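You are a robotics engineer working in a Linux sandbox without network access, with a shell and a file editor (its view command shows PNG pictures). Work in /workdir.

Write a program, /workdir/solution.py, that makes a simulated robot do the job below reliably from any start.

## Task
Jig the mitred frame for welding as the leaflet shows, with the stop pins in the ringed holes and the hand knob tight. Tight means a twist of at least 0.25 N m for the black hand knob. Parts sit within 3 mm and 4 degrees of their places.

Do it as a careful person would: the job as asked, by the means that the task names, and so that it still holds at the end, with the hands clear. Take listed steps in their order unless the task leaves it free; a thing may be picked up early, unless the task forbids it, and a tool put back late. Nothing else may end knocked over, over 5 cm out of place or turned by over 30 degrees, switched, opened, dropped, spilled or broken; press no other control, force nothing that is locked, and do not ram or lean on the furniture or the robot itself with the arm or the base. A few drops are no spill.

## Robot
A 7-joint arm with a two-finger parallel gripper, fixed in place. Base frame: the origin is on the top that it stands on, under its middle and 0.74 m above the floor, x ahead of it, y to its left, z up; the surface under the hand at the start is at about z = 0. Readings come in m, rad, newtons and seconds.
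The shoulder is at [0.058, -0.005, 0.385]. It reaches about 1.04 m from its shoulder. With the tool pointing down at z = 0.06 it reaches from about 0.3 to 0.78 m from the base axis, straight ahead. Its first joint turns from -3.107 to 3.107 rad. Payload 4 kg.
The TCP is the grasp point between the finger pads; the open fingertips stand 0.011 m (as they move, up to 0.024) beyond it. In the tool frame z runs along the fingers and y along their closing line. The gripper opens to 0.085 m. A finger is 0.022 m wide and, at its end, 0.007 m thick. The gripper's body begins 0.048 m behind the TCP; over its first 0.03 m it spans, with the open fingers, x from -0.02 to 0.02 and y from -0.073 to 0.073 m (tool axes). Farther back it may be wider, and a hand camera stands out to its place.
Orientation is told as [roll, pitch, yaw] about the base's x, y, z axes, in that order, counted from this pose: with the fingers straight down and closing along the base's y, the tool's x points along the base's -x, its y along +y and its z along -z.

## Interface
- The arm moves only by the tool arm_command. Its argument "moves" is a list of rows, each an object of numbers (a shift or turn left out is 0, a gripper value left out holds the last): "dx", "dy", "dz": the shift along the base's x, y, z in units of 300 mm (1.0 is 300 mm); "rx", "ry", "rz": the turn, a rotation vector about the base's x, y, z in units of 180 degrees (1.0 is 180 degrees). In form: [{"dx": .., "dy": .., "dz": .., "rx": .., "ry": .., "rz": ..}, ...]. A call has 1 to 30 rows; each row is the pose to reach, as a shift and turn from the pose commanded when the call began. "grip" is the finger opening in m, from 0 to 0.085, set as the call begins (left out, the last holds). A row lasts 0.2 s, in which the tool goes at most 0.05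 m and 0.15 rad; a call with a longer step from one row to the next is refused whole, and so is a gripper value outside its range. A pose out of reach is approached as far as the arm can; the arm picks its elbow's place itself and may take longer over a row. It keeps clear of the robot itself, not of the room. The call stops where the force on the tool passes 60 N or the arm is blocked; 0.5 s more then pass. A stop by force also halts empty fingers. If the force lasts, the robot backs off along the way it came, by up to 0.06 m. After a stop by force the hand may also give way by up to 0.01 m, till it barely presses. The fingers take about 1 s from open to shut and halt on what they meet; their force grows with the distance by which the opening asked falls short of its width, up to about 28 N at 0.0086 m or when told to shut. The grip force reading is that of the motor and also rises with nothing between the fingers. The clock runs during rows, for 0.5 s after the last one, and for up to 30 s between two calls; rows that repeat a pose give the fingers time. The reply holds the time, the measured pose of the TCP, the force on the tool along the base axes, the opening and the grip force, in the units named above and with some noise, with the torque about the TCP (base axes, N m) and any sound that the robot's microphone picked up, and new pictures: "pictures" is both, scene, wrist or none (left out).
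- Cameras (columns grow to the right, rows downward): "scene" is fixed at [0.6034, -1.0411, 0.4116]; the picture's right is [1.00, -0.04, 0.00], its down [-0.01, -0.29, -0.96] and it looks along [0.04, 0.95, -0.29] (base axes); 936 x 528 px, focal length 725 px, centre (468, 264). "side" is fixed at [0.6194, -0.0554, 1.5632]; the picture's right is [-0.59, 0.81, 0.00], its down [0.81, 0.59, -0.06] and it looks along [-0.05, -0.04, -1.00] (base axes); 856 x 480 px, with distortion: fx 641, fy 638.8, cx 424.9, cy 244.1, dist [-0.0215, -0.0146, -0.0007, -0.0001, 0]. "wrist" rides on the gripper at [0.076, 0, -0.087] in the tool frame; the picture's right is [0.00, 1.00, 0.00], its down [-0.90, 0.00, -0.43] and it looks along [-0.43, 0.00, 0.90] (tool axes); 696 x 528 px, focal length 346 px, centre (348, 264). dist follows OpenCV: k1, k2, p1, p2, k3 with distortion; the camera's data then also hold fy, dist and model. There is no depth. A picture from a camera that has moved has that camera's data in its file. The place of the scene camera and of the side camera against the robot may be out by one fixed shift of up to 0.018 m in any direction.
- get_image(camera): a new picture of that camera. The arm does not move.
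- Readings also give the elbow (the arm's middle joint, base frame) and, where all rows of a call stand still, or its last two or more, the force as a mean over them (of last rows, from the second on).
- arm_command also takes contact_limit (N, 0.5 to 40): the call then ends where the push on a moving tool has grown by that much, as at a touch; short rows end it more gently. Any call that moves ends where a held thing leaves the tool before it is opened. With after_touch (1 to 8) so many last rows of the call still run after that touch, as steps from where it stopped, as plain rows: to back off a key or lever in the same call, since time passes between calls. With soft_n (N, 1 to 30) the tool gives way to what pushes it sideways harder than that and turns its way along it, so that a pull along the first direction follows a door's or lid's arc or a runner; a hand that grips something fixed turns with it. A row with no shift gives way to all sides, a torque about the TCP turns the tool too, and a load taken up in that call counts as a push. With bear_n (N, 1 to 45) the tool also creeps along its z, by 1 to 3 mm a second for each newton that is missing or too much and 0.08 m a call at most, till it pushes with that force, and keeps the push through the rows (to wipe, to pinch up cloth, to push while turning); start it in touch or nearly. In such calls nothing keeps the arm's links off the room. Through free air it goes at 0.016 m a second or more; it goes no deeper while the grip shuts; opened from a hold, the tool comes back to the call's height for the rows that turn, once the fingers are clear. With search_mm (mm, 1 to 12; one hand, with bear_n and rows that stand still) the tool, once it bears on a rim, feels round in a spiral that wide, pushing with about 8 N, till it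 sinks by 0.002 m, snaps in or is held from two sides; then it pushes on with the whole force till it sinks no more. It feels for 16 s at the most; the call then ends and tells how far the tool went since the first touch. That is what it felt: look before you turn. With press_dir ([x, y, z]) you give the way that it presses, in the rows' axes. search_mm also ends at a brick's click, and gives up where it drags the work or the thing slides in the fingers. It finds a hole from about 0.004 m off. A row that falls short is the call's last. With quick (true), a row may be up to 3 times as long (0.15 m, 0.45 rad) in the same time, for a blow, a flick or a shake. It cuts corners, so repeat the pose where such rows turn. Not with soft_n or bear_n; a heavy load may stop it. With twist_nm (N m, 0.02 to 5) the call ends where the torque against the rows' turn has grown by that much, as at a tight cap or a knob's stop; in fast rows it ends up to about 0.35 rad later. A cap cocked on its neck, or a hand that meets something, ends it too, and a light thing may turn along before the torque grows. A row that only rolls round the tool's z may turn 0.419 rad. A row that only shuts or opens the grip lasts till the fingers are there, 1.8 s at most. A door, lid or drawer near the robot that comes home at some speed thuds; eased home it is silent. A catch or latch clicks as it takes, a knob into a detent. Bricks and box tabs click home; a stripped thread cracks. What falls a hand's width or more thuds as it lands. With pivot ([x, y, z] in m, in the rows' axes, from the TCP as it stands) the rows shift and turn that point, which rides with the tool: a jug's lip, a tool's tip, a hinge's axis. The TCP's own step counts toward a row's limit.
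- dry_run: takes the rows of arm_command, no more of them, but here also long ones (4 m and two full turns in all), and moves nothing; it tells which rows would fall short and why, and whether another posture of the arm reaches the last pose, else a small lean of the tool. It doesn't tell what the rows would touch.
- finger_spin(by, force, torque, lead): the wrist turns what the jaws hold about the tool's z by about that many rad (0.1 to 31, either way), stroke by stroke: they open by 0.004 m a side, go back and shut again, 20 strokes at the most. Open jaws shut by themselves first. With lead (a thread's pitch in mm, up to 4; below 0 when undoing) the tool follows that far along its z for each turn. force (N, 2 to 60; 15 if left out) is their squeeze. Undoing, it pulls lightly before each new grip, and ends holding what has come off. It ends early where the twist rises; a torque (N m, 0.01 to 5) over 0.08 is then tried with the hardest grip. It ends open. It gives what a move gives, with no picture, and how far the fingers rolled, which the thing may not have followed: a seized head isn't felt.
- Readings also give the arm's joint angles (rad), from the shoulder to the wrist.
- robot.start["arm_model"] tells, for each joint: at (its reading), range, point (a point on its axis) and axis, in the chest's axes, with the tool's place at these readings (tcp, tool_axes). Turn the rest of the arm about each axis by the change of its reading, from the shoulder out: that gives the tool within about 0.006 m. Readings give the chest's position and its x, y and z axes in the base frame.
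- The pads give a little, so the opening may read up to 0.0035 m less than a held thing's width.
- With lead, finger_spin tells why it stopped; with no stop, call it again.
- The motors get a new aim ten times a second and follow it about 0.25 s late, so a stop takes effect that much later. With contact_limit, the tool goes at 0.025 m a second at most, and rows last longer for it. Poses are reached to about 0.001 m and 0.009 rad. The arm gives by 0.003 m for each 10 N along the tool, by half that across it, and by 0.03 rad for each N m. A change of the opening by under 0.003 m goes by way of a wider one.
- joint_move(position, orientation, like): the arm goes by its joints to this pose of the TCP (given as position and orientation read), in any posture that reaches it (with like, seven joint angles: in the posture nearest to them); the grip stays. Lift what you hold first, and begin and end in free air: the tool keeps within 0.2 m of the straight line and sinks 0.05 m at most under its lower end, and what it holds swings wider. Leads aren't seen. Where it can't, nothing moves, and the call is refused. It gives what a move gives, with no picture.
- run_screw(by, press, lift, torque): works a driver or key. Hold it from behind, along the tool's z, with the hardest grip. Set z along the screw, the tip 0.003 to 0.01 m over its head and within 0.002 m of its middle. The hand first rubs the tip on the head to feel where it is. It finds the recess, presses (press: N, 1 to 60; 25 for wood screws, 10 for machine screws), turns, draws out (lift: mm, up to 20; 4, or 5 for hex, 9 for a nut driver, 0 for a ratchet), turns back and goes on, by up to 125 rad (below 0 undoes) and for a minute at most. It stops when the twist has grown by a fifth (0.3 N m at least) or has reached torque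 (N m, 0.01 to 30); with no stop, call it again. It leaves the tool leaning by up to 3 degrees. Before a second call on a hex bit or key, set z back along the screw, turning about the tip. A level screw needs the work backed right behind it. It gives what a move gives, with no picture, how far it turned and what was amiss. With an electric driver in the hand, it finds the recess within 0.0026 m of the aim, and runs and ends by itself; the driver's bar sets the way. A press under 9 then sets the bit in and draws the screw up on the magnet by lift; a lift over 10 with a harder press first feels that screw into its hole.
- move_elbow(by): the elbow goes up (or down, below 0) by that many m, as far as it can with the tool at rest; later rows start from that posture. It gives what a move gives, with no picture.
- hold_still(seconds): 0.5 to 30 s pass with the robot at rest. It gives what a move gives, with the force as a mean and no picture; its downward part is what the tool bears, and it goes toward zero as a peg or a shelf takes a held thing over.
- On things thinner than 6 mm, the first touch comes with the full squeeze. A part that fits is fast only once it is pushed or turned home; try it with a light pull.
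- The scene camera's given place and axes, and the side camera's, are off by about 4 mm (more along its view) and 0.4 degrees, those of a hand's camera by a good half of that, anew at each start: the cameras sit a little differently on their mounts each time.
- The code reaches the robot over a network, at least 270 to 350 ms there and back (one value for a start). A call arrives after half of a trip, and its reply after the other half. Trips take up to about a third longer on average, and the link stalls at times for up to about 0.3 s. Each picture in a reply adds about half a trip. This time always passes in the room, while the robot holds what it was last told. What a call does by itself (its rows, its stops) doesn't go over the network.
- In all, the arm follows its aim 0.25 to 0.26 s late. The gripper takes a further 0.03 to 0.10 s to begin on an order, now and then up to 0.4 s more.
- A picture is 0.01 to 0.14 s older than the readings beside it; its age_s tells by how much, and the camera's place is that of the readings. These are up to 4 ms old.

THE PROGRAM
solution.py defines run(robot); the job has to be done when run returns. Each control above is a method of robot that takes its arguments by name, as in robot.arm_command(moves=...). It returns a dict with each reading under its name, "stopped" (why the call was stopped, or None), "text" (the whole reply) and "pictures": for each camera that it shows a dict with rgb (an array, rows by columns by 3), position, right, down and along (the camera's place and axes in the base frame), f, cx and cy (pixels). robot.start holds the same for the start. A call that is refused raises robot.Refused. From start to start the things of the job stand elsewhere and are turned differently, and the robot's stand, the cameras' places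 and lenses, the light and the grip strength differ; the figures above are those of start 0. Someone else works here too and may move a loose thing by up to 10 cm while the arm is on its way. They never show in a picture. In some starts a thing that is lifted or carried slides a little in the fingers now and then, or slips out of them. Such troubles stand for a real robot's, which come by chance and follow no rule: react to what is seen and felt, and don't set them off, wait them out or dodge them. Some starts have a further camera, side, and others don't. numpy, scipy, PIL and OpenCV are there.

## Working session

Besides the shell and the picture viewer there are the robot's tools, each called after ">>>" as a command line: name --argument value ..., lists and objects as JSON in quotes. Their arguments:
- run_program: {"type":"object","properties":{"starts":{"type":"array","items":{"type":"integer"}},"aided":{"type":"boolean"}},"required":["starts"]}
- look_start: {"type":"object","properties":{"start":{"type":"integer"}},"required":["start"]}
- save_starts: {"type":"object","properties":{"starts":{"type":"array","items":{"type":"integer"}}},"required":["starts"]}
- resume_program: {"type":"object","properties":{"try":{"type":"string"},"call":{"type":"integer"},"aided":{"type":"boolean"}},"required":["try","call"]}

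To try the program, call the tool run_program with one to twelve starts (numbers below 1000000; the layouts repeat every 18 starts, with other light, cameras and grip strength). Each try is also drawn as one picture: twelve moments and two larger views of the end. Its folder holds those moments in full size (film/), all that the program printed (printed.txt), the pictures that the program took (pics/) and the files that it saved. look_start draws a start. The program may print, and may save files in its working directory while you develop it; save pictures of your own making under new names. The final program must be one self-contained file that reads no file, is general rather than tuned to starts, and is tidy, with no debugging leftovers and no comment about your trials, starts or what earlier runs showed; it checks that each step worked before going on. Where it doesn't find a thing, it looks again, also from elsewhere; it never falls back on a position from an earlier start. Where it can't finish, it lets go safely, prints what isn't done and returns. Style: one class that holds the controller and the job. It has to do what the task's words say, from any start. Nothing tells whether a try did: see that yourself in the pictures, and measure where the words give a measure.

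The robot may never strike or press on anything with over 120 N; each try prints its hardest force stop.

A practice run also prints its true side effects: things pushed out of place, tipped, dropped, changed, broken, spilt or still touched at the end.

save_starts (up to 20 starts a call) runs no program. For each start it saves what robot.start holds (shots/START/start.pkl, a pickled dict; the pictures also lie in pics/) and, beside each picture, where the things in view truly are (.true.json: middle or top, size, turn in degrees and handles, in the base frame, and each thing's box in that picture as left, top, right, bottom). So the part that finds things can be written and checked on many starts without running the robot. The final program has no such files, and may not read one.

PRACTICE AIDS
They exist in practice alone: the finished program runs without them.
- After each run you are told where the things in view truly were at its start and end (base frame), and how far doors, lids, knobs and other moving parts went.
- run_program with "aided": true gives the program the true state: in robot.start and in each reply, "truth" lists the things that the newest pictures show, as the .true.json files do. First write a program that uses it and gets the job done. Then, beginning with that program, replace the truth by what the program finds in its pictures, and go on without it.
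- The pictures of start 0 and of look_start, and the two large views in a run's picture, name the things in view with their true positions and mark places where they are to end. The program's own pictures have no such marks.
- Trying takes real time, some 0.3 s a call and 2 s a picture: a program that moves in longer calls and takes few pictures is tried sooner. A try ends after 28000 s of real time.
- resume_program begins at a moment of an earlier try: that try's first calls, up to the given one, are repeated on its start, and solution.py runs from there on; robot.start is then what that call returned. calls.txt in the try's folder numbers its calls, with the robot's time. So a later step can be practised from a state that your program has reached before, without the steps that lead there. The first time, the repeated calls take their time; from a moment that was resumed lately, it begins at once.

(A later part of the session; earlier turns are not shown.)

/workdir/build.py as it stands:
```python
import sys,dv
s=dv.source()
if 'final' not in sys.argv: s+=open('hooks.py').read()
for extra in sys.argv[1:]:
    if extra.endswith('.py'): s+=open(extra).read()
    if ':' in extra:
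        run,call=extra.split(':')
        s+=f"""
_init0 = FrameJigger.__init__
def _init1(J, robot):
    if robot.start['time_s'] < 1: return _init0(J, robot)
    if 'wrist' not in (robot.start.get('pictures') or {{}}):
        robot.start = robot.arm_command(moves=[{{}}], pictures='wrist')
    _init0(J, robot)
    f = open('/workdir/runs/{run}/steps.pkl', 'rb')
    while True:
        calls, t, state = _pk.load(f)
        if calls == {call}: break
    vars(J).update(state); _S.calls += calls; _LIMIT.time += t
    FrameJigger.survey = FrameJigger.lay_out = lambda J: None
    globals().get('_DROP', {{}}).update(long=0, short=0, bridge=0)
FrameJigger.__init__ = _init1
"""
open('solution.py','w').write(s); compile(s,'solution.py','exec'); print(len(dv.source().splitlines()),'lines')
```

```bash
cd /workdir; cat src/g_job.py
```

```text
    # ------------------------------------------------------------ handling

    def fits(self, tool, opening, solids, ways):
        """Whether the open hand has room at a pose and on the given ways out of it."""
        points = hand_skin(round(opening, 3))
        return (self.room([tool], points, solids) > 0.0015
                and self.room([shift(*(way * back)) @ tool for way in ways for back in (0.012, 0.026, 0.04, STAND_OFF)],
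                              points, solids) > 0.0015)

    def way_out(self, kind, pose, tool, width, solids):
        """The least level shift after which a gripped part can be lifted, as from under the plate's rim."""
        own, hand = np.insert(apply(inverse(tool) @ pose, MODELS[kind].skin), 3, 0, 1), hand_skin(width)
        beside = [solid for solid in solids if self.room([tool], own, [solid]) > -0.004]
        needed = min(self.room([tool], own, beside), 0.002) - 0.001
        steps = [np.zeros(3)] + [length * spin[:3, 0] for length in (0.0025, 0.006, 0.012, 0.022, 0.035) for spin in spins(12)]
        for margin, step in product((0.0025, 0), steps):
            slide = [shift(*(step * share)) @ tool for share in (0.3, 0.65, 1)]
            lift = [shift(z=z) @ slide[-1] for z in np.arange(0.007, 0.06, 0.007)]
            if (self.room(slide, own, beside) > needed and self.room(lift, own, beside) > needed + margin
                    and self.room(slide + lift, hand, solids) > 0.001):
                return step
        return None

    def targets(self, part, goals, costs=None):
        """How awkward each grip is at the best of a part's goals, and the best goal at which a grip has room.

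        Goals that come with costs are mere places to set it down, for which a rough grip will do.
        """
        how, solids = HANDLING[part.kind], self.solids(part)
        places = np.reshape(goals, (-1, 1, 4, 4)) @ how.tools
        rough, costs = costs is not None, strain(places) + (0 if costs is None else costs[:, None])
        if part.kind == 'knob' and any(map(self.on_stud, goals)):
            costs[places[..., 2, 2] > -0.999] = np.inf

        @lru_cache(maxsize=None)
        def goal_for(grip):
            for index in ranked(costs[:, grip])[:60]:
                tool = places[index, grip]
                if self.fits(tool, how.widths[grip] + RELEASE, solids, (Z, -tool[:3, 2])):
                    return goals[index]

        return SimpleNamespace(costs=costs.min(0, initial=np.inf), goal_for=goal_for, rough=rough)

    def grip_room(self, tool, width, opening, solids):
        """The least room that the hand has as it comes to a grip and shuts."""
        way = [tool @ shift(z=-back) for back in (0.012, 0.026, 0.04, STAND_OFF)]
        room = self.room([tool], hand_skin(opening), solids)
        if room > -0.004:
            room = min(room, self.room(way, hand_skin(opening), solids), self.room([tool], hand_skin(width), solids) + 0.0003)
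        return room if np.isfinite(strain(np.array([tool, way[-1]]))).all() else -1.0

    def eased(self, tool, width, opening, solids):
        """A grip shifted and turned a little about the pads, to where the hand has the most room."""
        def varied(change):
            return (tool @ PADS @ shift(0.004 * change[0], 0, 0.003 * change[1]) @ turn(change[2:] * (0.1, 0.15, 0.1))
                    @ inverse(PADS))

        best = minimize(lambda change: -self.grip_room(varied(change), width, opening, solids), np.zeros(5), method='Nelder-Mead',
                        bounds=[(-1, 1), (-0.4, 1), (-1, 1), (-1, 1), (-1, 1)],
                        options={'initial_simplex': 0.4 * np.eye(6, 5, -1), 'maxfev': 120})
        return varied(best.x), -best.fun

    def roomy_grips(self, part, pose, targets):
        """Yield (pose as gripped, grip, tool pose, cost) for the grips that have room, easiest first.

        Where a rough grip will do, the nearest misses follow, eased into the room that there is.
        """
        how, solids, misses = HANDLING[part.kind], self.solids(part), []
        starts = pose @ how.turns
        tools = starts[:, None] @ how.tools
        costs = strain(tools) + how.costs + targets.costs
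        for failure in self.failures:
            costs += 0.6 * np.exp(-np.sum(((tools - failure)[..., :3, :] * (2, 2, 2, 40)) ** 2, (-1, -2)))
        for start, grip in zip(*np.unravel_index(ranked(costs), costs.shape)):
            room = self.grip_room(tools[start, grip], how.widths[grip], how.openings[grip], solids)
            if room > 0.0015:
                yield starts[start], grip, tools[start, grip], costs[start, grip]
            elif room > -0.004 and targets.rough:
                misses.append((0.0005 * costs[start, grip] - room, start, grip))
        for _, start, grip in islice((miss for miss in sorted(misses) if targets.goal_for(miss[2]) is not None), 12):
            tool, room = self.eased(tools[start, grip], how.widths[grip], how.openings[grip], solids)
            if room > 0.0012:
                yield starts[start], grip, tool, costs[start, grip]

    def plans(self, part, pose, targets):
        """Yield, easiest first, the grips that suit both a part at this pose and one of its targets."""
        how, stuck = HANDLING[part.kind], 0
        for start, grip, tool, cost in self.roomy_grips(part, pose, targets):
            if targets.goal_for(grip) is not None:
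                slide = self.way_out(part.kind, pose, tool, how.widths[grip], self.solids(part))
                if slide is not None:
                    yield SimpleNamespace(start=start, tool=tool, before=tool @ shift(z=-STAND_OFF), width=how.widths[grip],
                                          opening=how.openings[grip], slide=slide, goal=targets.goal_for(grip), cost=cost)
                stuck += slide is None
                if stuck > 25:
                    return

    def plan(self, part, targets):
        """The easiest grip on a part that the robot itself expects to get through with, or None."""
        for plan in islice(self.plans(part, part.pose, targets), 25):
            place = plan.goal @ inverse(plan.start) @ plan.tool
            if self.feasible(polar(np.array([plan.before, plan.tool, shift(z=0.08) @ plan.tool, shift(z=0.06) @ place, place]))):
                return plan
        return None

    def confirm(self, part, views):
        """Look once more from close by, as the part may have been moved meanwhile.

        A tube mirrors the dark hand there. Where a part was doubted before and yet found again, the
        views from farther off are trusted.
        """
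        view, pose = self.take_view(), part.pose
        view.masks['steel'] |= view.masks['black']
        if not part.on_side:
            pose = self.measure(self.sifted(views + [view], part.kind, part), part.kind, pose, self.solids(part), 0.004)[0]
        share, seen = self.support([view], part.kind, part.pose, part)
        if (share > 0.75 or seen < 0.2) and np.linalg.norm((pose - part.pose)[:3, 3]) < 0.006:
            part.pose = pose
        elif sum(np.linalg.norm((doubt - part.pose)[:3, 3]) < 0.012 for doubt in self.doubts) < 2:
            self.doubts.append(part.pose)
            raise Trouble(f'the {part.kind} is no longer where it was')

    def reach_for(self, part, views, targets):
        """Put the open fingers round a part so that it can be taken to one of its targets. Gives the plan, or None."""
        plan = self.plan(part, targets)
        if plan is None:
            return None
        self.travel(plan.before, plan.opening)
        self.confirm(part, views)
        plan = self.plan(part, targets)
        if plan is None:
            return None
        self.failures.append(plan.tool)
        if effort(self.pose, plan.before) > 0.004 or abs(self.reading['width'] - plan.opening) > 0.002:
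            self.travel(plan.before, plan.opening)
        self.settle(plan.before, (plan.opening - plan.width) / 6)
        self.engaged = True
        if not self.creep(plan.tool):
            raise Trouble(f'the fingers met something on the way to the {part.kind}')
        self.settle(plan.tool)
        self.hold, self.width = inverse(plan.tool) @ plan.start, plan.width
        self.hold[[0, 2], 3] = (inverse(self.pose) @ plan.start)[[0, 2], 3]
        return plan

    def take_hold(self, part):
        self.follow([self.pose], grip=0.0)
        if not self.grips(part):
            raise Trouble(f'the fingers did not close on the {part.kind}')
        self.failures.pop()
        self.held, part.slot = part, None

    def pick(self, part, views, targets):
        """Grip and lift a part so that it can be taken to one of its targets. Gives that goal, or None if no grip suits."""
        plan = self.reach_for(part, views, targets)
        if plan is None:
            return None
        self.take_hold(part)
        if plan.slide.any():
            self.creep(shift(*plan.slide) @ shift(z=0.001) @ self.pose)
        if not self.creep(shift(z=0.021) @ self.pose):
            raise Trouble(f'the {part.kind} caught on something')
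        self.line(shift(z=0.04) @ self.pose)
        return plan.goal

    def put(self, goal, way_in):
        """Bring the held part down on a goal by touch."""
        kind = self.held.kind
        sag = 0.008 if kind in TUBES else 0.0035

        def tool_at(outward, up):
            return shift(z=up) @ goal @ shift(y=outward) @ inverse(self.hold)

        def standing_proud():
            return (self.pose @ self.hold)[2, 3] - goal[2, 3]

        self.travel(tool_at(*way_in[0]))
        for _ in range(3 if kind in SEEN_IN_HAND else 1):
            if kind in SEEN_IN_HAND:
                self.see_held()
            self.settle(tool_at(*way_in[0]), 0.0015)
            if all(self.creep(tool_at(*offsets)) for offsets in way_in[1:]):
                self.settle(tool_at(*way_in[-1]), 0.0005)
                self.line(shift(z=-way_in[-1][1] - 0.007) @ self.pose, contact_limit=7)
            if standing_proud() > sag and kind not in TUBES:
                self.follow([self.pose] * 4, bear_n=10, search_mm=4, press_dir=[0, 0, -1])
            if standing_proud() < sag:
                return
            self.line(shift(z=way_in[0][1] - standing_proud()) @ self.pose)
        raise Trouble(f'the {kind} would not go down')

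    def nudge(self, part, views, goal):
        """Slide a tube that lies almost in its slot the rest of the way. Gives whether it could be gripped."""
        if self.reach_for(part, views, self.targets(part, [goal])) is None:
            return False
        self.nudges += 1
        self.take_hold(part)
        self.settle(goal @ shift(y=-0.0003, z=0.0005) @ inverse(self.hold), 0.0004)
        return True

    def let_go(self):
        """Open the fingers on a part that is down."""
        part, self.held = self.held, None
        part.pose = self.pose @ self.hold
        self.open_to(self.reading['width'] + RELEASE)

    def back_off(self):
        self.engaged = False
        self.creep(self.pose @ shift(z=-0.02))
        self.line(self.pose @ shift(z=0.02 - STAND_OFF))

    def free_spots(self, part):
        """Poses near by in which a part would rest with room all round, and how awkward its way on from each is."""
        how, solids, own = HANDLING[part.kind], self.solids(part), np.insert(MODELS[part.kind].skin, 3, 0, 1)
        grid = np.insert(lattice(self.bench.min(0), self.bench.max(0), 0.05), 2, self.table + 0.03, -1).reshape(-1, 3)
        radius, away = (np.hypot(*(grid - place)[:, :2].T) for place in (SHOULDER, part.pose[:3, 3]))
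        usable = (inset(self.bench, grid) > 0.1) & (abs(radius - 0.47) < 0.15) & (distance(grid, solids) > 0.07) & (away > 0.08)
        slots, spots, costs = self.targets(part, self.goals(part.kind)), [], []
        for place in grid[ranked(np.where(usable, away, np.inf))]:
            for spin, rest in product(spins(12), how.rests):
                spot = shift(*place[:2], self.table) @ spin @ rest
                if clearance(np.c_[apply(spot, own[:, :3]), own[:, 3]], solids, -1, 0.04) > 0.035:
                    onward = next(self.plans(part, spot, slots), None) if np.abs(rest[2, :3]).max() > 0.99 else None
                    spots.append(spot)
                    costs.append(onward.cost if onward else 5.0)
            if len(spots) > 50 * len(how.rests):
                break
        turns = how.turns[::max(len(how.turns) // 4, 1)]
        return [spot @ spin for spot in spots for spin in turns], np.repeat(costs, len(turns))

    def set_down(self, goal):
        self.put(goal, SET_DOWN)
        self.let_go()
        self.back_off()

    def hardship(self, part, pose):
        """Roughly how hard a part would be to grip at a pose, for want of reach or of room."""
        how, radius = HANDLING[part.kind], np.hypot(*(pose[:3, 3] - SHOULDER)[:2])
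        plain = np.flatnonzero(how.openings == how.openings[0])[::2]
        tools = (pose @ how.turns[::3])[:, None] @ how.tools[plain]
        costs = strain(tools) + how.costs[plain]
        tools, costs = tools[np.isfinite(costs)], costs[np.isfinite(costs)]
        if len(costs):
            room = rough_room(tools, how.openings[0], self.solids(part), self.table - 0.005)
            costs += 200 * np.maximum(0.005 - room, 0)
        return np.min(costs, initial=4.0) + 6 * max(radius - 0.72, 0.22 - radius, 0)

    def shoves(self, part):
        """Level pushes, best first, each with the part's likely pose after it.

        A bar is pushed near an end, where it swings round rather than rolls over, or else lengthwise.
        A tube would veer off when pushed on its mitre, and is drawn along by its top instead, with the tool upright.
        """
        shape, solids, options = MODELS[part.kind], self.solids(part), []
        own, size = np.insert(shape.skin + 0.001 * part.pose[2, :3], 3, 0, 1), np.ptp(shape.skin[:, 0])
        needed = min(self.room([part.pose], own, solids), 0.004) - 0.0015
        lengthwise = turn(Z * heading(part.pose[:3, 2 if part.kind == 'pin' else 0]))
        levers = {0: (0.99 if part.kind == 'bridge' else 0, 1), **both_ways({size / 2 - 0.035: (0, 0.3)} if size > 0.1 else {})}
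        for spin, lever in product(spins(24), levers):
            way, pose, pushes = (lengthwise @ spin)[:3, 0], part.pose, []
            if levers[lever][0] <= abs(spin[0, 0]) <= levers[lever][1]:
                for length in np.arange(0.01, 0.175 if size > 0.1 else 0.085, 0.01):
                    arm = lever * unit(pose[:3, 0] * (1, 1, 0))
                    swing = np.cross(arm, 0.01 * way) / (lever ** 2 + (0.36 * size) ** 2)
                    pose = moved(pose, np.r_[0.01 * way - np.cross(swing, arm), swing])
                    if (abs(way @ unit(arm)) > 0.6 or inset(self.bench, pose[:3, 3]) < 0.06
                            or self.room([pose], own, solids) < needed):
                        break
                    pushes.append(SimpleNamespace(point=apply(part.pose, lever * X), way=way, length=length, after=pose,
                                                  on_top=part.kind in TUBES and not lever))
            in_vain = sum(np.linalg.norm(point - apply(part.pose, lever * X)) < 0.015 for point in self.pushed)
            pushes = [(3 * push.length + self.hardship(part, push.after) + in_vain, push) for push in pushes[2::2]]
            options += sorted(pushes, key=itemgetter(0))[:2]
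        return [push for _, push in sorted(options, key=itemgetter(0))]

    def pusher(self, part, push):
        """The tool pose from which the shut fingers make a push: on the part or just clear of it. None if none will do."""
        shape, hand, solids, way = MODELS[part.kind], hand_skin(0.0), self.solids(part), push.way
        heights, body, backs = apply(part.pose, shape.skin)[:, 2], placed(part.pose, shape.solids), np.arange(0.2, 0, -0.003)
        behind = 0.004 if push.on_top else backs[np.argmax(distance(push.point - np.outer(backs, way), body) < 0.012)]
        tools = turn(Z * heading(push.point - SHOULDER)) @ STANCES[STANCES[:, 2, 2] < -0.996 * push.on_top]
        tips = face(0.011, 0.007, fingertip(0)) @ tools[:, :3, :3].transpose(0, 2, 1)
        tools[:, :2, 3] = (push.point - behind * way - tips.mean(1))[:, :2]
        tools[:, 2, 3] = (heights.max() if push.on_top else heights.min() + 0.006) - tips[..., 2].min(1)
        askew = 1 - np.abs(unit(tools[:, :2, :2].transpose(0, 2, 1)) @ way[:2]).max(1)
        tools = tools[ranked(strain(tools) + strain(shift(*(push.length * way)) @ tools) + 2 * askew)]
        for gone in (0, push.length / 2, push.length - 0.01):
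            tools = tools[rough_room(shift(*(gone * way)) @ tools, 0.0, solids, self.table) > 0.001] if len(tools) else tools
        for tool in tools[:60]:
            if not push.on_top:
                low = apply(tool, hand[:, :3])
                low = low[low[:, 2] < heights.max() + 0.005] - (backs[:, None, None] - 0.01) * way
                tool = shift(*(way * (0.01 - backs[np.argmax(distance(low, body).min(1) < 0.005) - 1]))) @ tool
            path = np.array([shift(z=z) @ tool for z in (STAND_OFF, 0.035, 0.017)]
                            + [shift(*(way * gone)) @ tool for gone in np.linspace(0, push.length + 0.006, 12)])
            if (np.isfinite(strain(path)).all() and self.room(path, hand, solids) > 0.001
                    and self.feasible(polar(path[[0, 3, -1]]))):
                return tool
        return None

    def stroke(self, part, views, tool, step, on_top):
        """Bring the shut fingers down to a tool pose, on a part or beside it, and draw them along. Gives whether they did."""
        above = shift(z=STAND_OFF) @ tool
        self.travel(above, 0.0)
        self.confirm(part, views)
        self.settle(above)
        down = self.line(shift(z=-0.007) @ tool, contact_limit=4) if on_top else self.creep(tool)
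        if down and on_top:
            self.line(shift(*step) @ self.pose, 0.001, bear_n=6, press_dir=[0, 0, -1])
        elif down:
            self.line(shift(*(step + 0.006 * unit(step))) @ self.pose, contact_limit=14)
            self.line(shift(*(-0.006 * unit(step))) @ self.pose)
        self.line(shift(z=STAND_OFF) @ self.pose)
        return down

    def shove(self, part, views):
        """Push a part that can't be gripped to where it can be."""
        for push in self.shoves(part):
            tool = self.pusher(part, push)
            if tool is not None:
                if self.stroke(part, views, tool, push.length * push.way, push.on_top):
                    part.pose = push.after
                return self.pushed.append(push.point)
        raise Trouble(f'the {part.kind} can be neither gripped nor pushed')

    def roll_over(self, part, views):
        """Tip a tube onto its next face, with the shut fingertips on its edge. Gives whether that could be done."""
        own, solids = np.insert(MODELS[part.kind].skin + 0.002 * part.pose[2, :3], 3, 0, 1), self.solids(part)
        for side, spin in product((1, -1), spins(2)):
            way, top = side * unit(np.cross(Z, part.pose[:3, 0])), part.pose[:3, 3] + (0.0125 + fingertip(0)) * Z
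            tool = shift(*(top + 0.0125 * way)) @ turn(Z * heading(part.pose[:3, 0])) @ spin @ DOWN
            path = np.array([shift(*(way * gone + Z * up)) @ tool for gone, up in ((0, STAND_OFF), (0, 0), (0.033, -0.015))])
            if (abs(part.pose[2, 0]) < 0.07 and strain(path).max() < 0.6 and self.room(path, hand_skin(0.0), solids) > 0.004
                    and self.room([shift(*(0.035 * way)) @ part.pose], own, solids) > 0.001):
                if not self.stroke(part, views, tool, 0.033 * way, True):
                    return False
                part.pose = shift(*(0.014 * way)) @ part.pose
                return True
        return False

    # ------------------------------------------------------------ the job

    def slot_pose(self, kind, slot):
        return self.plate @ HANDLING[kind].slots[slot]

    def open_slots(self, kind):
        taken = [part.slot for part in self.parts if part.kind == kind]
        return [slot for slot in range(MODELS[kind].count) if slot not in taken]

    def goals(self, kind):
        return [self.slot_pose(kind, slot) @ spin for slot in self.open_slots(kind) for spin in HANDLING[kind].slot_turns]

    def leeway(self, kind):
        """How far a part may sit from its slot: tubes start with a close bound, which eases with each nudge."""
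        return np.minimum(HANDLING[kind].leeway * 1.1 ** self.nudges, np.maximum(HANDLING[kind].leeway, 0.002))

    def slot_of(self, kind, pose):
        """The open slot in which a part at this pose sits, or None. The knob counts only once it was felt to be tight."""
        for slot in self.open_slots(kind) if kind != 'knob' else ():
            error = inverse(self.slot_pose(kind, slot)) @ pose
            aligned = error[2, 2] if kind == 'pin' else abs(error[1, 1]) if kind == 'bridge' else error[1, 1]
            if np.all(np.abs(error[:3, 3]) < self.leeway(kind)) and aligned > 0.9985:
                return slot
        return None

    def loose(self):
        return [part for part in self.parts if part.slot is None]

    def fetch(self, kind):
        """Take one more part of a kind to its place, or make it easier to take."""
        loose = [part for part in self.loose() if part.kind == kind]
        if not loose or len(self.parts) < self.counted:
            return self.search()
        chosen = min(loose, key=lambda part: (part.put_off, part.pose[2, 3] < self.plate[2, 3], part.pose[2, 2] > 0.9,
                                              np.linalg.norm((part.pose - self.pose)[:3, 3])))
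        part, views = self.inspect(chosen)
        if part is None or part.slot is not None:
            return
        if kind == 'knob' and self.on_stud(part.pose):
            if self.reach_for(part, views, self.targets(part, [part.pose])) is None:
                raise Trouble('the knob is out of reach')
            return self.tighten(part)
        if part.on_side:
            return self.roll_over(part, views) or self.make_room(part, views)
        goal = min(self.goals(kind), key=lambda goal: effort(part.pose, goal))
        if not (kind in TUBES and effort(part.pose, goal) < 0.012 and self.nudge(part, views, goal)):
            goal = self.pick(part, views, self.targets(part, self.goals(kind)))
            if goal is None:
                part.put_off = True
                if chosen.put_off or len(loose) == 1:
                    self.make_room(part, views)
                return
            self.put(goal, HANDLING[kind].way_in)
        self.let_go()
        if kind == 'knob':
            return self.tighten(part)
        self.back_off()
        part.pose, part.slot = goal, self.slot_of(kind, goal)
        if kind != 'pin':
            self.check(part)

    def move_aside(self, part, views):
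        """Bring a part to where it can be gripped as its slot needs. Gives whether a grip was found."""
        goal = self.pick(part, views, self.targets(part, *self.free_spots(part)))
        if goal is not None:
            self.set_down(goal)
        return goal is not None

    def within_grasp(self, part, gone, built=(), rough=True):
        """Whether a part could be lifted, if these parts were gone and those solids were there."""
        parts, self.parts = self.parts, [other for other in self.parts if not any(other is one for one in gone)]
        self.fixtures['built'] = list(built)
        anywhere = SimpleNamespace(costs=0, goal_for=lambda grip: part.pose, rough=rough)
        plan = next(self.plans(part, part.pose, anywhere), None)
        self.parts = parts
        del self.fixtures['built']
        return plan is not None

    def make_room(self, part, views):
        """Move a part that can't be taken to its slot, or else the loose part that is in the way."""
        if self.move_aside(part, views):
            return
        for other in self.loose():
            if (other is not part and distance(part.pose[:3, 3], placed(other.pose, MODELS[other.kind].solids)) < 0.11
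                    and self.within_grasp(other, []) and self.within_grasp(part, [other])):
                other, views = self.inspect(other)
                return other and self.move_aside(other, views)
        self.shove(part, views)

    def lay_out(self):
        """Move aside what would be walled in by the time it is needed."""
        for part in self.loose():
            built = [solid for kind in PARTS[:min(PARTS.index(part.kind) + 1, 3)] for slot in HANDLING[kind].slots
                     for solid in placed(self.plate @ slot, MODELS[kind].solids)]
            others = [other for other in self.parts if other is not part]
            if not self.within_grasp(part, others, built, False) and self.within_grasp(part, others):
                part, views = self.inspect(part)
                if part:
                    self.make_room(part, views)

    def check(self, part):
        """Look closely at a fitted part, and count it as loose unless it sits in its slot."""
        shape = MODELS[part.kind]
        views = [self.look_at(apply(part.pose, np.vstack(shape.hulls)), 0.17 + 0.25 * np.ptp(shape.skin[:, 0]), (), part)]
        part.pose, share, _ = self.measure_flat(self.sifted(views, part.kind, part), part.kind, part.pose, self.solids(part))
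        part.share = share
        part.slot = None
        if share > 0.5 and (part.kind != 'long' or self.shows_mitres(part, views)):
            part.slot = self.slot_of(part.kind, part.pose)

    def verify(self):
        """Look over all that is fitted, and look closely at whatever seems not to sit in its slot."""
        views = []
        for _ in range(2):
            views.append(self.look_at(apply(self.plate, face(0.15, 0.1, 0.02)), 0.27, views))
        for part in [part for part in self.parts if part.slot is not None]:
            pose, share, seen = self.measure_flat(self.sifted(views, part.kind, part), part.kind, part.pose, self.solids(part))
            off = np.abs(apply(inverse(self.slot_pose(part.kind, part.slot)), pose[:3, 3]))
            self.noted(part, pose, share, off, self.support(views, part.kind, pose, part))
            slack = 1.3 if self.open_slots('bridge') else 1.8
            if seen > 0.15 and (share < 0.4 or np.any(off > np.maximum(slack * HANDLING[part.kind].leeway, 1.2 * self.leeway(part.kind)))):
                self.inspect(part)

    def noted(self, *a):
        pass

    def on_stud(self, pose):
        place = apply(inverse(self.plate), pose[:3, 3])
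        return np.hypot(*place[:2]) < 0.004 and place[2] > KNOB_HOME - 0.006

    def tighten(self, knob):
        """Run the knob, which stands between the open fingers, down the stud until it is tight."""
        for _ in range(6):
            stopped = self.call('finger_spin', by=25, force=20, torque=0.5, lead=1.25)
            if stopped:
                break
        knob.pose = self.pose @ self.hold
        self.back_off()
        if 'twist' not in (stopped or '') or abs(knob.pose[2, 3] - self.plate[2, 3] - KNOB_HOME) > 0.005:
            raise Trouble('the knob did not come tight')
        knob.pose, knob.slot = self.plate @ shift(z=KNOB_HOME), 0

    def recover(self):
        """Get the hand empty and clear, and find what was dropped."""
        if self.held:
            self.line(shift(z=0.03) @ self.pose, contact_limit=10)
            if self.held.kind in SEEN_IN_HAND:
                self.see_held()
            self.held.pose = self.pose @ self.hold
            spots, costs = self.free_spots(self.held)
            tools = np.array(spots) @ inverse(self.hold)
            tight = [not self.fits(tool, self.width + RELEASE, self.solids(), [Z]) for tool in tools]
            self.set_down(spots[np.argmin(costs + strain(tools) + 10 * np.array(tight))])
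        elif self.engaged and self.reading['finger_force'] > 5:
            self.open_to(min(self.reading['width'] + RELEASE, 0.085))
        if self.engaged:
            self.back_off()
        for part in [part for part in self.parts if part.lost]:
            self.inspect(part)
        self.keep_posture()

    def attempt(self, step, *arguments):
        """Carry out a step, anew after any trouble."""
        for _ in range(TRIES):
            try:
                self.recover()
                return step(*arguments)
            except Trouble as trouble:
                print(f'{trouble}; trying again')
        raise Trouble('a step kept going wrong')

    def do_job(self):
        self.attempt(self.survey)
        self.attempt(self.lay_out)
        kind = PARTS[0]
        for _ in range(STEPS):
            if not self.open_slots('knob'):
                return
            if self.open_slots(kind):
                self.attempt(self.fetch, kind)
            else:
                self.attempt(self.verify)
                kind = next(filter(self.open_slots, PARTS))
        raise Trouble('too many steps were needed')

    def withdraw(self):
        """Leave the hand empty and well above the bench."""
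        with suppress(Trouble):
            self.recover()
        with suppress(Trouble):
            if self.held:
                self.line(shift(z=-0.25) @ self.pose, contact_limit=5)
                self.let_go()
            self.creep(shift(z=0.03) @ self.pose)
            self.line(shift(z=max(0.25 - self.pose[2, 3], 0)) @ self.pose, 0.03)

    def run(self):
        try:
            self.do_job()
        except Trouble as trouble:
            print(f'Giving up: {trouble}.')
        self.withdraw()
        undone = [f'{len(self.open_slots(kind))} {kind}' for kind in PARTS if self.open_slots(kind)]
        print(f'Not fitted: {", ".join(undone)}.' if undone else 'The frame is jigged and the knob is tight.')


def run(robot):
    FrameJigger(robot).run()
```

```bash
cd /workdir; cat hooks.py x_drop.py; python3 build.py x_drop.py
```

```text
# ======== development hooks (not part of the final program)
import pickle as _pk, time as _tm, copy as _cp, traceback as _tb
np.set_printoptions(suppress=True, linewidth=250, precision=1)
_f = open('dev.txt', 'w', buffering=1)
_S = SimpleNamespace(n=0, calls=0, truth=[], t0=_tm.time())
def _say(J, *a): print(f"[{J.reading['time_s']:6.1f} c{_S.calls} v{_S.n}]", *a, file=_f)
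def _mm(v): return '(' + ','.join(f'{x * 1000:.1f}' for x in v) + ')'
def _vs(J, kind, pose):
    T = [t for t in _S.truth if kind in t['name'].split()]
    if not T: return ''
    t = min(T, key=lambda t: np.linalg.norm(t['centre'] - pose[:3, 3]))
    return (f"err{_mm((pose[:3, 3] - t['centre']) @ (pose[:3, :3] if kind in TUBES else np.eye(3)))} tilt {np.degrees(np.arccos(np.clip(pose[2, 2], -1, 1))):.0f}/{t['tilt']}"
            + (f" dyaw {(np.degrees(heading(pose[:3, 0])) - t['yaw'] + 90) % 180 - 90:.1f}" if kind in ('long', 'short', 'bridge') else ''))
class _Robot:
    def __init__(s, r): s._r, s.start, s.Refused = r, r.start, r.Refused
    def __getattr__(s, n):
        def g(**kw):
            _S.calls += 1
            r = getattr(s._r, n)(**kw)
            if r.get('pictures') and 'truth' in r: _S.truth = r['truth']
            if n == 'dry_run' and 'would fall short' in r: print('      dry:', r['would fall short'][:170], file=_f)
            elif n != 'dry_run' and (r['stopped'] or any(k.startswith('out of') for k in r)):
                print(f'      c{_S.calls} {n}', {k: v for k, v in kw.items() if k != 'moves'}, str(r['stopped'] or [r[k] for k in r if k.startswith('out of')])[:90], 'F', r['contact_force'], 'w', r['width'], file=_f)
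            return r
        return g
def _hook(name, after, before=None):
    f = getattr(FrameJigger, name)
    def g(J, *a, **k):
        b = before(J, *a, **k) if before else None
        r = f(J, *a, **k)
        after(J, r, b, *a, **k)
        return r
    setattr(FrameJigger, name, g)
def _view(J, v, b):
    _S.n += 1
    st = {k: x for k, x in vars(J).items() if k not in ('robot', 'reading')}
    with open('views.pkl', 'ab') as f:
        _pk.dump((_S.n, _S.calls, {k: getattr(v, k) for k in ('hand', 'f', 'centre', 'opening')}, cv2.imencode('.png', v.rgb)[1] if False else None, st, _S.truth,
                  {k: x for k, x in J.reading.items() if k not in ('pictures', 'truth', 'text')}), f)
_hook('take_view', _view)
_hook('survey', lambda J, r, b: _say(J, 'survey', len(J.parts), 'plate', _mm(J.plate[:3, 3]), f'{np.degrees(heading(J.plate[:3, 0])):.2f}', 'mount', J.mount[:3, 3] * 1000, list(J.fixtures), [(p.kind, round(float(p.share), 2)) for p in J.parts if p.share < 0.6], 'lacks', [k for k in PARTS if J.lacking(k)]))
_hook('inspect', lambda J, r, b, p: _say(J, 'inspect', p.kind, _mm(p.pose[:3, 3]), 'NOT FOUND' if r[0] is None else f'moved{_mm((r[0].pose - p.pose)[:3, 3])} q{r[0].share:.2f} {"SIDE " * r[0].on_side}' + _vs(J, p.kind, r[0].pose), 'known', len(J.parts)))
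_hook('plan', lambda J, r, b, p, g: _say(J, ' plan', p.kind, 'None' if r is None else f'lean{np.degrees(np.arccos(-r.tool[2, 2].clip(-1, 1))):.0f} roll{np.degrees(polar(r.tool)[5]):.0f} grip{_mm((inverse(r.start) @ r.tool)[:3, 3])} open{r.opening * 1000:.0f} slide{np.linalg.norm(r.slide) * 1000:.0f} goal{_mm(apply(inverse(J.plate), r.goal[:3, 3]))}', _vs(J, p.kind, p.pose)))
_hook('pick', lambda J, r, b, *a, **k: r is not None and _say(J, ' picked w', J.reading['width'], 'T', J.reading['ft_torque']))
_hook('see_held', lambda J, r, b: _say(J, ' held', _S.held, 'kept' if np.allclose(b, J.hold) else 'UPDATED', _vs(J, J.held.kind, J.pose @ J.hold)), lambda J: J.hold.copy())
_hook('let_go', lambda J, r, b: _say(J, ' let go', _mm(apply(inverse(J.plate), b.pose[:3, 3]))), lambda J: J.held)
_hook('check', lambda J, r, b, p: _say(J, ' check', p.kind, 'OK' if p.slot is not None else 'BAD', _mm((inverse(b) @ p.pose)[:3, 3]), f'q{p.share:.2f}', _vs(J, p.kind, p.pose)), lambda J, p: p.pose.copy())
_hook('noted', lambda J, r, b, p, pose, q, off, s: (0 < q < 0.55 or p.kind in TUBES and len(J.open_slots('short')) + len(J.open_slots('bridge')) == 1) and _say(J, ' verify', p.kind, f'q{q:.2f} off{_mm(off)} s{s[0]:.2f}', _vs(J, p.kind, pose)))
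_hook('noted2', lambda J, r, b, p, q: setattr(_S, 'held', 'none' if p is None else f'saw{_mm(difference(shift(z=0.012), p)[[0, 2]])} {np.degrees(difference(shift(z=0.012), p)[4]):.1f}deg q{q - 0.1:.2f}'))
_hook('noted3', lambda J, r, b, m: m < 0.7 and _say(J, ' mitres', m.round(2)))
_hook('stroke', lambda J, r, b, p, v, t, step, top: _say(J, ' stroke', 'TOP' if top else 'side', bool(r), _mm(step), 'lean', polar(t)[3:] * 57.3, 'at', _mm(apply(inverse(p.pose), t[:3, 3]))))
_hook('roll_over', lambda J, r, b, p, v: _say(J, ' rolled', r))
_hook('lay_out', lambda J, r, b: _say(J, 'laid out'))
_hook('verify', lambda J, r, b: _say(J, 'verified', [len(J.open_slots(k)) for k in PARTS]))
_hook('search', lambda J, r, b: _say(J, 'searched; lacks', [k for k in PARTS if J.lacking(k)]))
_hook('unwind', lambda J, r, b, p: _say(J, ' unwound', b), lambda J, p: J.reading['joint angles'])
class _Abort(Exception): pass
_LIMIT = SimpleNamespace(troubles=9, time=1900, seen=0, scans=5)
def _guard(J):
    if _LIMIT.seen > _LIMIT.troubles or J.scans >= _LIMIT.scans or J.reading['time_s'] > _LIMIT.time: raise _Abort('dev abort')
    with open('steps.pkl', 'ab') as f:
        _pk.dump((_S.calls, J.reading['time_s'], {k: x for k, x in vars(J).items() if k not in ('robot', 'reading')}), f)
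_hook('recover', lambda J, r, b: None, _guard)
_hook('shove', lambda J, r, b, p, v: _say(J, ' shoved', p.kind, _mm((p.pose - b)[:3, 3]), 'lean', polar(J.pose)[3:] * 57.3), lambda J, p, v: p.pose.copy())
_hook('tighten', lambda J, r, b, p: _say(J, ' tightened', _mm(apply(inverse(J.plate), p.pose[:3, 3])), J.reading['stopped']))
_init = Trouble.__init__
def _trouble(self, *a):
    _LIMIT.seen += 1; _init(self, *a); print('   TROUBLE', *a, f'c{_S.calls}', file=_f)
Trouble.__init__ = _trouble
_run = run
def run(robot):
    try: _run(_Robot(robot))
    except Exception:
        print(_tb.format_exc(), file=_f); print('EXC', _tb.format_exc().splitlines()[-1])
    print('real', round(_tm.time() - _S.t0), 'cpu', round(_tm.process_time()), 'calls', _S.calls, 'views', _S.n, file=_f)
_DROP = {'long': 2, 'short': 1, 'bridge': 1, 'knob': 1}
_sweep0, _put0 = FrameJigger.sweep, FrameJigger.put
def _put1(J, goal, way_in):
    kind = J.held.kind
    if way_in is not SET_DOWN and _DROP.get(kind):
        _DROP[kind] -= 1; _LIMIT.time += 100; _LIMIT.troubles += 1
        rng = np.random.default_rng(int(J.reading['time_s'] * 1000))
        stops = J.route(shift(z=way_in[0][1]) @ goal @ inverse(J.hold), J.moving_points())
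        poses = sum([leg(a, b, 0.034, True) for a, b in zip(stops, stops[1:]) if np.abs(a - b).max() > 1e-4], [])
        k = int(len(poses) * rng.uniform(0.3, 0.85))
        for i in range(0, k, 25): J.follow(poses[i:min(i + 25, k)])
        _say(J, 'FORCED DROP', kind, _mm(apply(inverse(J.plate), (J.pose @ J.hold)[:3, 3])))
        J.follow([shift(z=0.01 * i) @ pose for i, pose in enumerate(poses[k:k + 3])], grip=0.06)
    return _put0(J, goal, way_in)
FrameJigger.put = _put1
1799 lines
```

```bash
cd /workdir; cat src/c_class.py src/e_move.py src/f_look.py
```

```text
class Trouble(Exception):
    """A step didn't go as planned."""


class FrameJigger:
    """Drives the arm, keeps a model of the bench, and does the job."""

    def __init__(self, robot):
        self.robot = robot
        self.reading = robot.start
        picture = robot.start['pictures']['wrist']
        axes = Rotation.from_matrix(np.column_stack([picture[k] for k in ('right', 'down', 'along')]))
        self.mount = inverse(self.pose) @ frame(axes.as_matrix(), picture['position'])
        self.tint = None
        self.plate = None
        self.table = 0.0
        self.fixtures = {'stand': STAND}
        self.parts = []
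        self.counted = 0
        self.failures = []
        self.pushed = []
        self.doubts = []
        self.held = None
        self.hold = None
        self.width = None
        self.engaged = False
        self.scans = 0
        self.nudges = 0

    @property
    def pose(self):
        """The measured pose of the TCP."""
        axes = Rotation.from_euler('xyz', self.reading['orientation']).as_matrix()
        return frame(axes, self.reading['position']) @ DOWN

    # ------------------------------------------------------------ moving

    def call(self, control, **arguments):
        """Use one of the robot's controls and keep its readings. Gives why it was stopped, if it was."""
        try:
            self.reading = getattr(self.robot, control)(**arguments)
        except self.robot.Refused as refusal:
            raise Trouble(f'{control} was refused: {refusal}') from None
        stopped = self.reading['stopped']
        if self.held and ('left the tool' in (stopped or '') or not self.grips(self.held)):
            part, self.held = self.held, None
            part.pose, part.lost = self.pose @ self.hold, True
            raise Trouble(f'the {part.kind} slipped from the fingers')
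        if control != 'move_elbow' and any(key.startswith('out of reach') for key in self.reading):
            raise Trouble('the arm fell short')
        return stopped

    def grips(self, part):
        return abs(self.reading['width'] - self.width) < HANDLING[part.kind].play

    def rows(self, poses):
        """The rows that lead through these poses; turns go on past half a circle without a jump."""
        steps = np.array([difference(self.pose, pose) for pose in poses])
        for last, step in zip(steps[:, 3:], steps[1:, 3:]):
            if np.linalg.norm(step - last) > np.pi:
                step -= 2 * np.pi * unit(step)
        return [dict(zip(('dx', 'dy', 'dz', 'rx', 'ry', 'rz'), row)) for row in (steps / np.repeat((0.3, np.pi), 3)).tolist()]

    def follow(self, poses, **options):
        return self.call('arm_command', moves=self.rows(poses), **options)

    def line(self, target, stride=0.015, **options):
        """Go straight to a pose near by. Gives why the move was stopped, if it was."""
        step, count = difference(self.pose, target), min(1 + int(effort(self.pose, target) / stride), 29)
        return self.follow([moved(self.pose, step * min(i / count, 1)) for i in range(1, max(count, 2) + 1)], **options)

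    def settle(self, target, tolerance=0.0007):
        """Trim away the arm's tracking error."""
        for gain in (1.0, 0.8, 0.7, 0.6, 0.6):
            error = difference(self.pose, target)
            if np.linalg.norm(error * (1, 1, 0.5, 0.06, 0.06, 0.08)) < tolerance:
                return
            self.line(moved(self.pose, gain * error))

    def creep(self, target):
        """Go to a pose by a way that should be free, and stop at any touch."""
        while True:
            share = min(1.0, 0.022 / max(effort(self.pose, target), 1e-6))
            if self.line(moved(self.pose, difference(self.pose, target) * share), contact_limit=6):
                return effort(self.pose, target) < 0.003
            if share == 1.0:
                return True

    def open_to(self, opening):
        self.follow([self.pose] * 2, grip=opening)

    def moving_points(self, opening=None):
        """The skin of the hand and of what it holds, in the tool frame."""
        points = hand_skin(round(self.reading['width'] if opening is None else opening, 3))
        if self.held:
            points = np.r_[points, np.insert(apply(self.hold, MODELS[self.held.kind].skin), 3, 0, 1)]
        return points

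    def room(self, poses, points, solids):
        """The least clearance of points that ride through these poses."""
        cloud = np.vstack([np.c_[apply(pose, points[:, :3]), points[:, 3]] for pose in poses])
        return clearance(cloud, solids, self.table)

    def route(self, target, points):
        """The polar corners of a free way to the target: up, round the robot, and down. None if there is none."""
        start, end, solids = polar(self.pose), polar(target), self.solids()
        tightest = min(self.room([self.pose], points, solids), self.room([target], points, solids))
        if effort(self.pose, target) < 0.02 and tightest > 0:
            return np.array([start, end])
        for extra, tucked in product((0, 0.02, 0.04, 0.07, 0.11, 0.16, 0.22, 0.28), range(3)):
            stops = np.array([start, start, start, end, end, end])
            stops[1:5, 2] = max(start[2], end[2]) + extra
            if tucked:
                stops[2:4, 1], stops[2:4, 3:5] = np.clip(min(start[1], end[1]), 0.3, 0.36), 0
            if tucked > 1:
                stops[[1, 4], 1] = np.clip(stops[[1, 4], 1], 0.29, 0.69)
            legs = [leg(a, b, 0.016) for a, b in zip(stops, stops[1:])]
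            if (np.isfinite(strain(np.array(sum(legs[1:], []))[::-1][:-4])).all()
                    and self.room(sum(legs[1:4], []), points, solids) > 0.012
                    and self.room(legs[0] + legs[4], points, solids) > min(0.008, tightest - 0.001)):
                return stops
        return None

    def sweep(self, stops, **options):
        """Drive through polar corners, easing into each."""
        stride, batch = (0.034 if self.held else 0.043), []
        for start, end in zip(stops, stops[1:]):
            pieces = np.linspace(start, end, 2 + len(leg(start, end, stride, True)) // 26)
            for poses in (leg(a, b, stride, True) for a, b in zip(pieces, pieces[1:]) if np.abs(a - b).max() > 1e-4):
                if len(batch) + len(poses) > 28:
                    self.drive(batch, **options)
                    batch = []
                batch += poses
        self.drive(batch or [self.pose], **options)

    def drive(self, poses, **options):
        stopped = self.follow(poses + poses[-1:], **options)
        if stopped:
            raise Trouble(f'a free move was stopped: {stopped}')

    def travel(self, target, opening=None):
        stops = self.route(target, np.r_[self.moving_points(), self.moving_points(opening)] if opening else self.moving_points())
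        if stops is None:
            raise Trouble('no free way was found')
        self.sweep(stops, **({} if opening is None else {'grip': opening}))

    def feasible(self, stops):
        """Whether the robot itself expects to get through these polar places."""
        poses = [pose for a, b in zip([polar(self.pose), *stops], stops) if np.abs(a - b).max() > 1e-4 for pose in leg(a, b, 0.12)]
        try:
            return not poses or 'would fall short' not in self.robot.dry_run(moves=self.rows(poses[:30]))
        except self.robot.Refused:
            return True

    def unwind(self, place):
        """Rise over everything and go by the joints to a high polar place, with the elbow up and the wrist unturned."""
        rise = polar(self.pose)
        rise[2] = place[2]
        rise[1], rise[3:5] = np.clip(rise[1], 0.26, 0.6), rise[3:5] * (rise[3] > 0)
        self.line(shift(z=np.clip(0.2 - self.pose[2, 3], 0, 0.1)) @ self.pose, 0.03)
        with suppress(Trouble):
            self.sweep([polar(self.pose), rise], grip=0.0)
        pose = from_polar(*place)
        if self.call('joint_move', position=pose[:3, 3].tolist(), like=[float(place[0]), 0.1, 0, 1.9, 0, 1.1, 0],
                     orientation=Rotation.from_matrix((pose @ DOWN)[:3, :3]).as_euler('xyz').tolist()):
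            raise Trouble('the arm could not unwind')

    def keep_posture(self):
        """Keep the elbow up and the wrist unturned, as the reach is reckoned for that."""
        if abs(np.prod(np.sin(self.reading['joint angles'][1:3]))) > 0.2:
            self.call('move_elbow', by=0.2)
        joints = self.reading['joint angles']
        if abs(joints[4]) > 1.9 or abs(joints[2]) > 1.6:
            self.unwind([np.clip(polar(self.pose)[0], -1.1, 1.1), 0.34, 0.375, 0, 0, 0])
    # ------------------------------------------------------------ looking

    def take_view(self):
        self.follow([self.pose], pictures='wrist')
        picture = self.reading['pictures']['wrist']
        view = SimpleNamespace(rgb=picture['rgb'], hand=self.pose, f=picture['f'],
                               centre=np.array([picture['cx'], picture['cy']]), opening=self.reading['width'])
        if self.tint is not None:
            self.develop(view)
        return view

    def look_at(self, points, span, earlier=(), part=None, rolls=np.radians(np.arange(-135, 136, 45))):
        """Take a view of the points from that far, and from a side that the earlier views lack.

        A bar's sides lie across it. A loose part that can't be looked at is given up as a false find.
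        """
        centre, solids, options = points.mean(0), self.solids(part), []
        _, extents, axes = np.linalg.svd(points - centre, full_matrices=False)
        across = np.eye(3) - np.outer(axes[0], axes[0]) * (extents[0] > 4 * extents[1])
        leans = [(0, 0), (0.55, 0), (0.7, 0), (-0.55, 0)] + [0.33 * spin[:2, 0] for spin in spins(8)]
        for lean, roll in product(leans, rolls):
            eye = from_polar(heading(centre - SHOULDER), 0, 0, *lean, roll) @ self.mount
            ray = eye[:3, :3] @ unit(Z - 0.15 * Y)
            eye[:3, 3] = centre - span * ray
            tool = eye @ inverse(self.mount)
            if np.isfinite(strain(tool)):
                x, y, z = apply(inverse(eye), points).T
                hidden = (blocked(eye[:3, 3], points, solids + placed(tool, finger_solids(self.reading['width'])))
                          | (np.abs(x) > 0.93 * z) | (np.abs(y) > 0.7 * z))
                alike = sum(np.exp((unit(across @ ray) @ unit(across @ (centre - view.eye[:3, 3])) - 1) / 0.1) for view in earlier)
                travel = effort(self.pose, tool) + abs(polar(tool)[5] - polar(self.pose)[5]) / 6
                options.append((travel + 0.4 * strain(tool) + 1.5 * (1 + ray[2]) + 3 * hidden.mean() + 1.5 * alike, tool))
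        for _, tool in sorted(options, key=lambda option: option[0])[:25]:
            if self.room([tool], self.moving_points(), self.solids()) > 0.02:
                stops = self.route(tool, self.moving_points())
                if stops is not None and self.feasible(stops):
                    self.sweep(stops)
                    return self.take_view()
        if part and part.slot is None:
            self.forget(part)
        raise Trouble('no place to look from was found')

    def scan(self):
        """Take views all round the bench from above anything that stands on it, each time from other places."""
        side = 1 if self.pose[1, 3] > 0 else -1
        azimuths = np.radians((-48, -16, 16, 48) if self.scans % 2 else (-64, -32, 0, 32, 64))
        rings = ((0.42, 0.375, -0.15), (0.46, 0.375, 0.45)) if self.scans % 2 else ((0.305, 0.375, 0.0), (0.33, 0.35, 0.57))
        places = [np.array([sense * side * azimuth, *ring[:2], ring[2], 0, 0])
                  for ring, sense in zip(rings, (-1, 1)) for azimuth in azimuths]
        self.scans += 1
        self.unwind(places[0])
        views = []
        for place in places:
            self.sweep([polar(self.pose), place])
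            views.append(self.take_view())
        return views

    def survey(self):
        """Build the model of the bench."""
        self.parts, self.fixtures = [], {'stand': STAND}
        views = self.scan()
        self.tint = table_tint([view.rgb for view in views])
        for view in views:
            self.develop(view)
        self.find_plate(views)
        self.calibrate(views)
        self.find_leaflet(views)
        self.find_bench(views)
        rings = apply(self.plate, np.insert(RINGED_HOLES, 2, 0, 1))
        for roll in np.radians((120, 40, -40, -120)):
            views.append(self.look_at(rings, 0.29, rolls=[roll, 0.75 * roll]))
        self.calibrate(views)
        self.find_rack(views)
        self.seek(views)
        self.counted = len(self.parts)
        if any(map(self.lacking, PARTS)):
            self.search()
        if not any(map(self.lacking, PARTS)):
            self.find_clutter(views)

    def forget(self, part):
        self.parts = [other for other in self.parts if other is not part]

    def doubtful(self, views, part):
        """Whether the views show a part's place, and its colour or its outline isn't there."""
        share, seen = self.support(views, part.kind, part.pose, part)
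        if seen < 0.5 or share < 0.6:
            return seen >= 0.5
        shape, sifted = shape_at(part.kind, part.pose), self.sifted(views, part.kind, part)
        pose, share, seen = fit(sifted, shape.hulls, shape.colour, part.pose, LEVEL, 0.003, self.solids(part))
        return seen > 1 and (share < 0.45 or effort(pose, part.pose) > 0.005)

    def revise(self, views, near=None, guesses=()):
        """Find anew the loose parts that seem to have been moved, and those that the model lacks. Gives the finds."""
        doubted = [part for part in self.loose() if not part.lost and self.doubtful(views, part)]
        for part in doubted:
            self.forget(part)
        known = len(self.parts)
        self.seek(views, near, [*guesses, *doubted])
        finds = self.parts[known:]
        for part in doubted:
            if self.admits(part.kind, part.pose) and self.support(views, part.kind, part.pose)[0] > 0.6:
                self.parts.append(part)
        return finds

    def inspect(self, part):
        """Look at a part's place from two sides and find anew what lies there.

        Gives the part as it was found, or None, and the views.
        """
        shape, views = MODELS[part.kind], []
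        points = apply(part.pose, np.vstack(shape.hulls))
        if part.lost:
            points = np.r_[points[:, :2].mean(0), self.table + 0.03] + face(0.08, 0.08, 0)
        for _ in range(2):
            views.append(self.look_at(points, 0.3 if part.lost else 0.2 + 0.3 * np.ptp(shape.skin[:, 0]), views, part))
        self.forget(part)
        found = min((other for other in self.revise(views, part.pose[:2, 3], [part]) if other.kind == part.kind),
                    key=lambda other: np.linalg.norm(other.pose[:3, 3] - part.pose[:3, 3]), default=None)
        if found and found.kind in TUBES and not self.shows_mitres(found, views):
            self.refit_tube(found, views)
        return found, views

    def search(self):
        """Look all over the bench for the parts that are missing."""
        self.revise(self.scan())
        self.counted = len(self.parts)

    def see_held(self):
        """Measure whether the held part has slid or swung between the fingers."""
        kind, shape = self.held.kind, shape_at(self.held.kind, self.pose @ self.hold)
        view, = self.sifted([self.take_view()], kind)
        hulls = [apply(inverse(PADS) @ self.hold, hull) for hull in shape.hulls]
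        best, merit = None, 0.4
        for slide, swing in product((0, 0.007, -0.007), np.radians((0, 12, -12, 28, -28))):
            start = self.pose @ PADS @ shift(slide) @ turn(Y * swing)
            pose, share, _ = fit([view], hulls, shape.colour, start, IN_HAND, 0.005, (), self.pose[:3, :3])
            share *= self.support([view], kind, pose @ inverse(PADS) @ self.hold)[0]
            if share > merit:
                best, merit = inverse(self.pose) @ pose, share + 0.1
        self.noted2(best, merit)
        if best is not None and np.any(np.abs(difference(PADS, best)[[0, 2, 4]]) > (0.0015, 0.002, 0.05)):
            self.hold = best @ inverse(PADS) @ self.hold

    def noted2(self, *a):
        pass
```

>>> run_program --starts '[101,102]' --aided true

```text
start 101: the program ran to its end; ended at 1506 s after 769 calls; force stops 0; side effects: none; picture: runs/025_start101/film.png
truly, at the start (base frame, m): stop pin middle [0.358, -0.133, 0.03], turned 18.0 degrees; stop pin middle [0.385, 0.399, 0.03], turned 5.0 degrees; stop pin middle [0.525, 0.172, 0.03], turned -47.0 degrees; stop pin middle [0.377, 0.265, 0.03], turned -71.0 degrees; stop pin middle [0.274, 0.382, 0.03], turned 99.0 degrees; stop pin middle [0.275, 0.127, 0.012], turned 141.0 degrees; long mitred tube middle [0.746, -0.248, 0.013], turned 41.0 degrees; long mitred tube middle [0.877, -0.285, 0.013], turned 70.0 degrees; short mitred tube middle [0.563, -0.188, 0.013], turned -147.0 degrees; short mitred tube middle [0.633, -0.222, 0.013], turned 55.0 degrees; red clamp bridge middle [0.155, 0.198, 0.017], turned -45.0 degrees; black hand knob middle [0.155, 0.304, 0.014], turned 108.0 degrees
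truly, at the end (base frame, m): stop pin middle [0.562, -0.102, 0.052], turned 25.0 degrees; stop pin middle [0.456, -0.138, 0.052], turned -65.0 degrees; stop pin middle [0.456, 0.146, 0.052], turned -39.0 degrees; stop pin middle [0.598, 0.004, 0.052], turned -105.0 degrees; stop pin middle [0.35, 0.11, 0.052], turned 60.0 degrees; stop pin middle [0.314, 0.004, 0.052], turned 79.0 degrees; long mitred tube middle [0.403, -0.05, 0.055], turned -45.0 degrees; long mitred tube middle [0.51, 0.056, 0.055], turned -45.0 degrees; short mitred tube middle [0.544, -0.084, 0.055], turned -135.0 degrees; short mitred tube middle [0.369, 0.091, 0.055], turned 45.0 degrees; red clamp bridge middle [0.456, 0.004, 0.072], turned -135.0 degrees; black hand knob middle [0.175, 0.229, 0.016], turned 30.0 degrees; marker pen middle [0.375, 0.573, 0.009], turned -60.0 degrees
the fingers met something on the way to the long; trying again
the long slipped from the fingers; trying again
the long slipped from the fingers; trying again
the short slipped from the fingers; trying again
the bridge slipped from the fingers; trying again
the knob slipped from the fingers; trying again
EXC <run_path>._Abort: dev abort

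start 102: the program ran to its end; ended at 1991 s after 930 calls; force stops 0; side effects: none; picture: runs/025_start102/film.png
truly, at the start (base frame, m): stop pin middle [0.522, 0.005, 0.03], turned -89.0 degrees; stop pin middle [0.49, -0.343, 0.03], turned 177.0 degrees; stop pin middle [0.504, -0.066, 0.03], turned -176.0 degrees; stop pin middle [0.319, 0.119, 0.03], turned -173.0 degrees; stop pin middle [0.483, -0.195, 0.03], turned -14.0 degrees; stop pin middle [0.271, -0.094, 0.03], turned -114.0 degrees; long mitred tube middle [0.202, -0.684, 0.013], turned 0.0 degrees; long mitred tube middle [0.299, -0.798, 0.013], turned 31.0 degrees; short mitred tube middle [0.24, -0.59, 0.013], turned -11.0 degrees; short mitred tube middle [0.102, -0.453, 0.013], turned -52.0 degrees; red clamp bridge middle [0.25, 0.03, 0.017], turned -90.0 degrees; black hand knob middle [0.465, 0.142, 0.014], turned -44.0 degrees
truly, at the end (base frame, m): stop pin middle [0.425, -0.221, 0.052], turned -108.0 degrees; stop pin middle [0.224, -0.42, 0.052], turned 153.0 degrees; stop pin middle [0.324, -0.47, 0.052], turned 125.0 degrees; stop pin middle [0.224, -0.219, 0.052], turned 124.0 degrees; stop pin middle [0.425, -0.42, 0.052], turned -30.0 degrees; stop pin middle [0.325, -0.17, 0.052], turned -121.0 degrees; long mitred tube middle [0.25, -0.32, 0.055], turned -90.0 degrees; long mitred tube middle [0.4, -0.32, 0.055], turned -90.0 degrees; short mitred tube middle [0.326, -0.445, 0.055], turned 180.0 degrees; short mitred tube middle [0.325, -0.197, 0.055], turned 0.0 degrees; red clamp bridge middle [0.325, -0.319, 0.072], turned 180.0 degrees; black hand knob middle [0.325, -0.32, 0.091], turned 163.0 degrees; fixture leaflet middle [0.644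, -0.431, 0.133], turned -86.0 degrees
the pin would not go down; trying again
the long slipped from the fingers; trying again
the long slipped from the fingers; trying again
the short slipped from the fingers; trying again
the bridge slipped from the fingers; trying again
the knob slipped from the fingers; trying again
no free way was found; trying again
the knob slipped from the fingers; trying again
The frame is jigged and the knob is tight.
```

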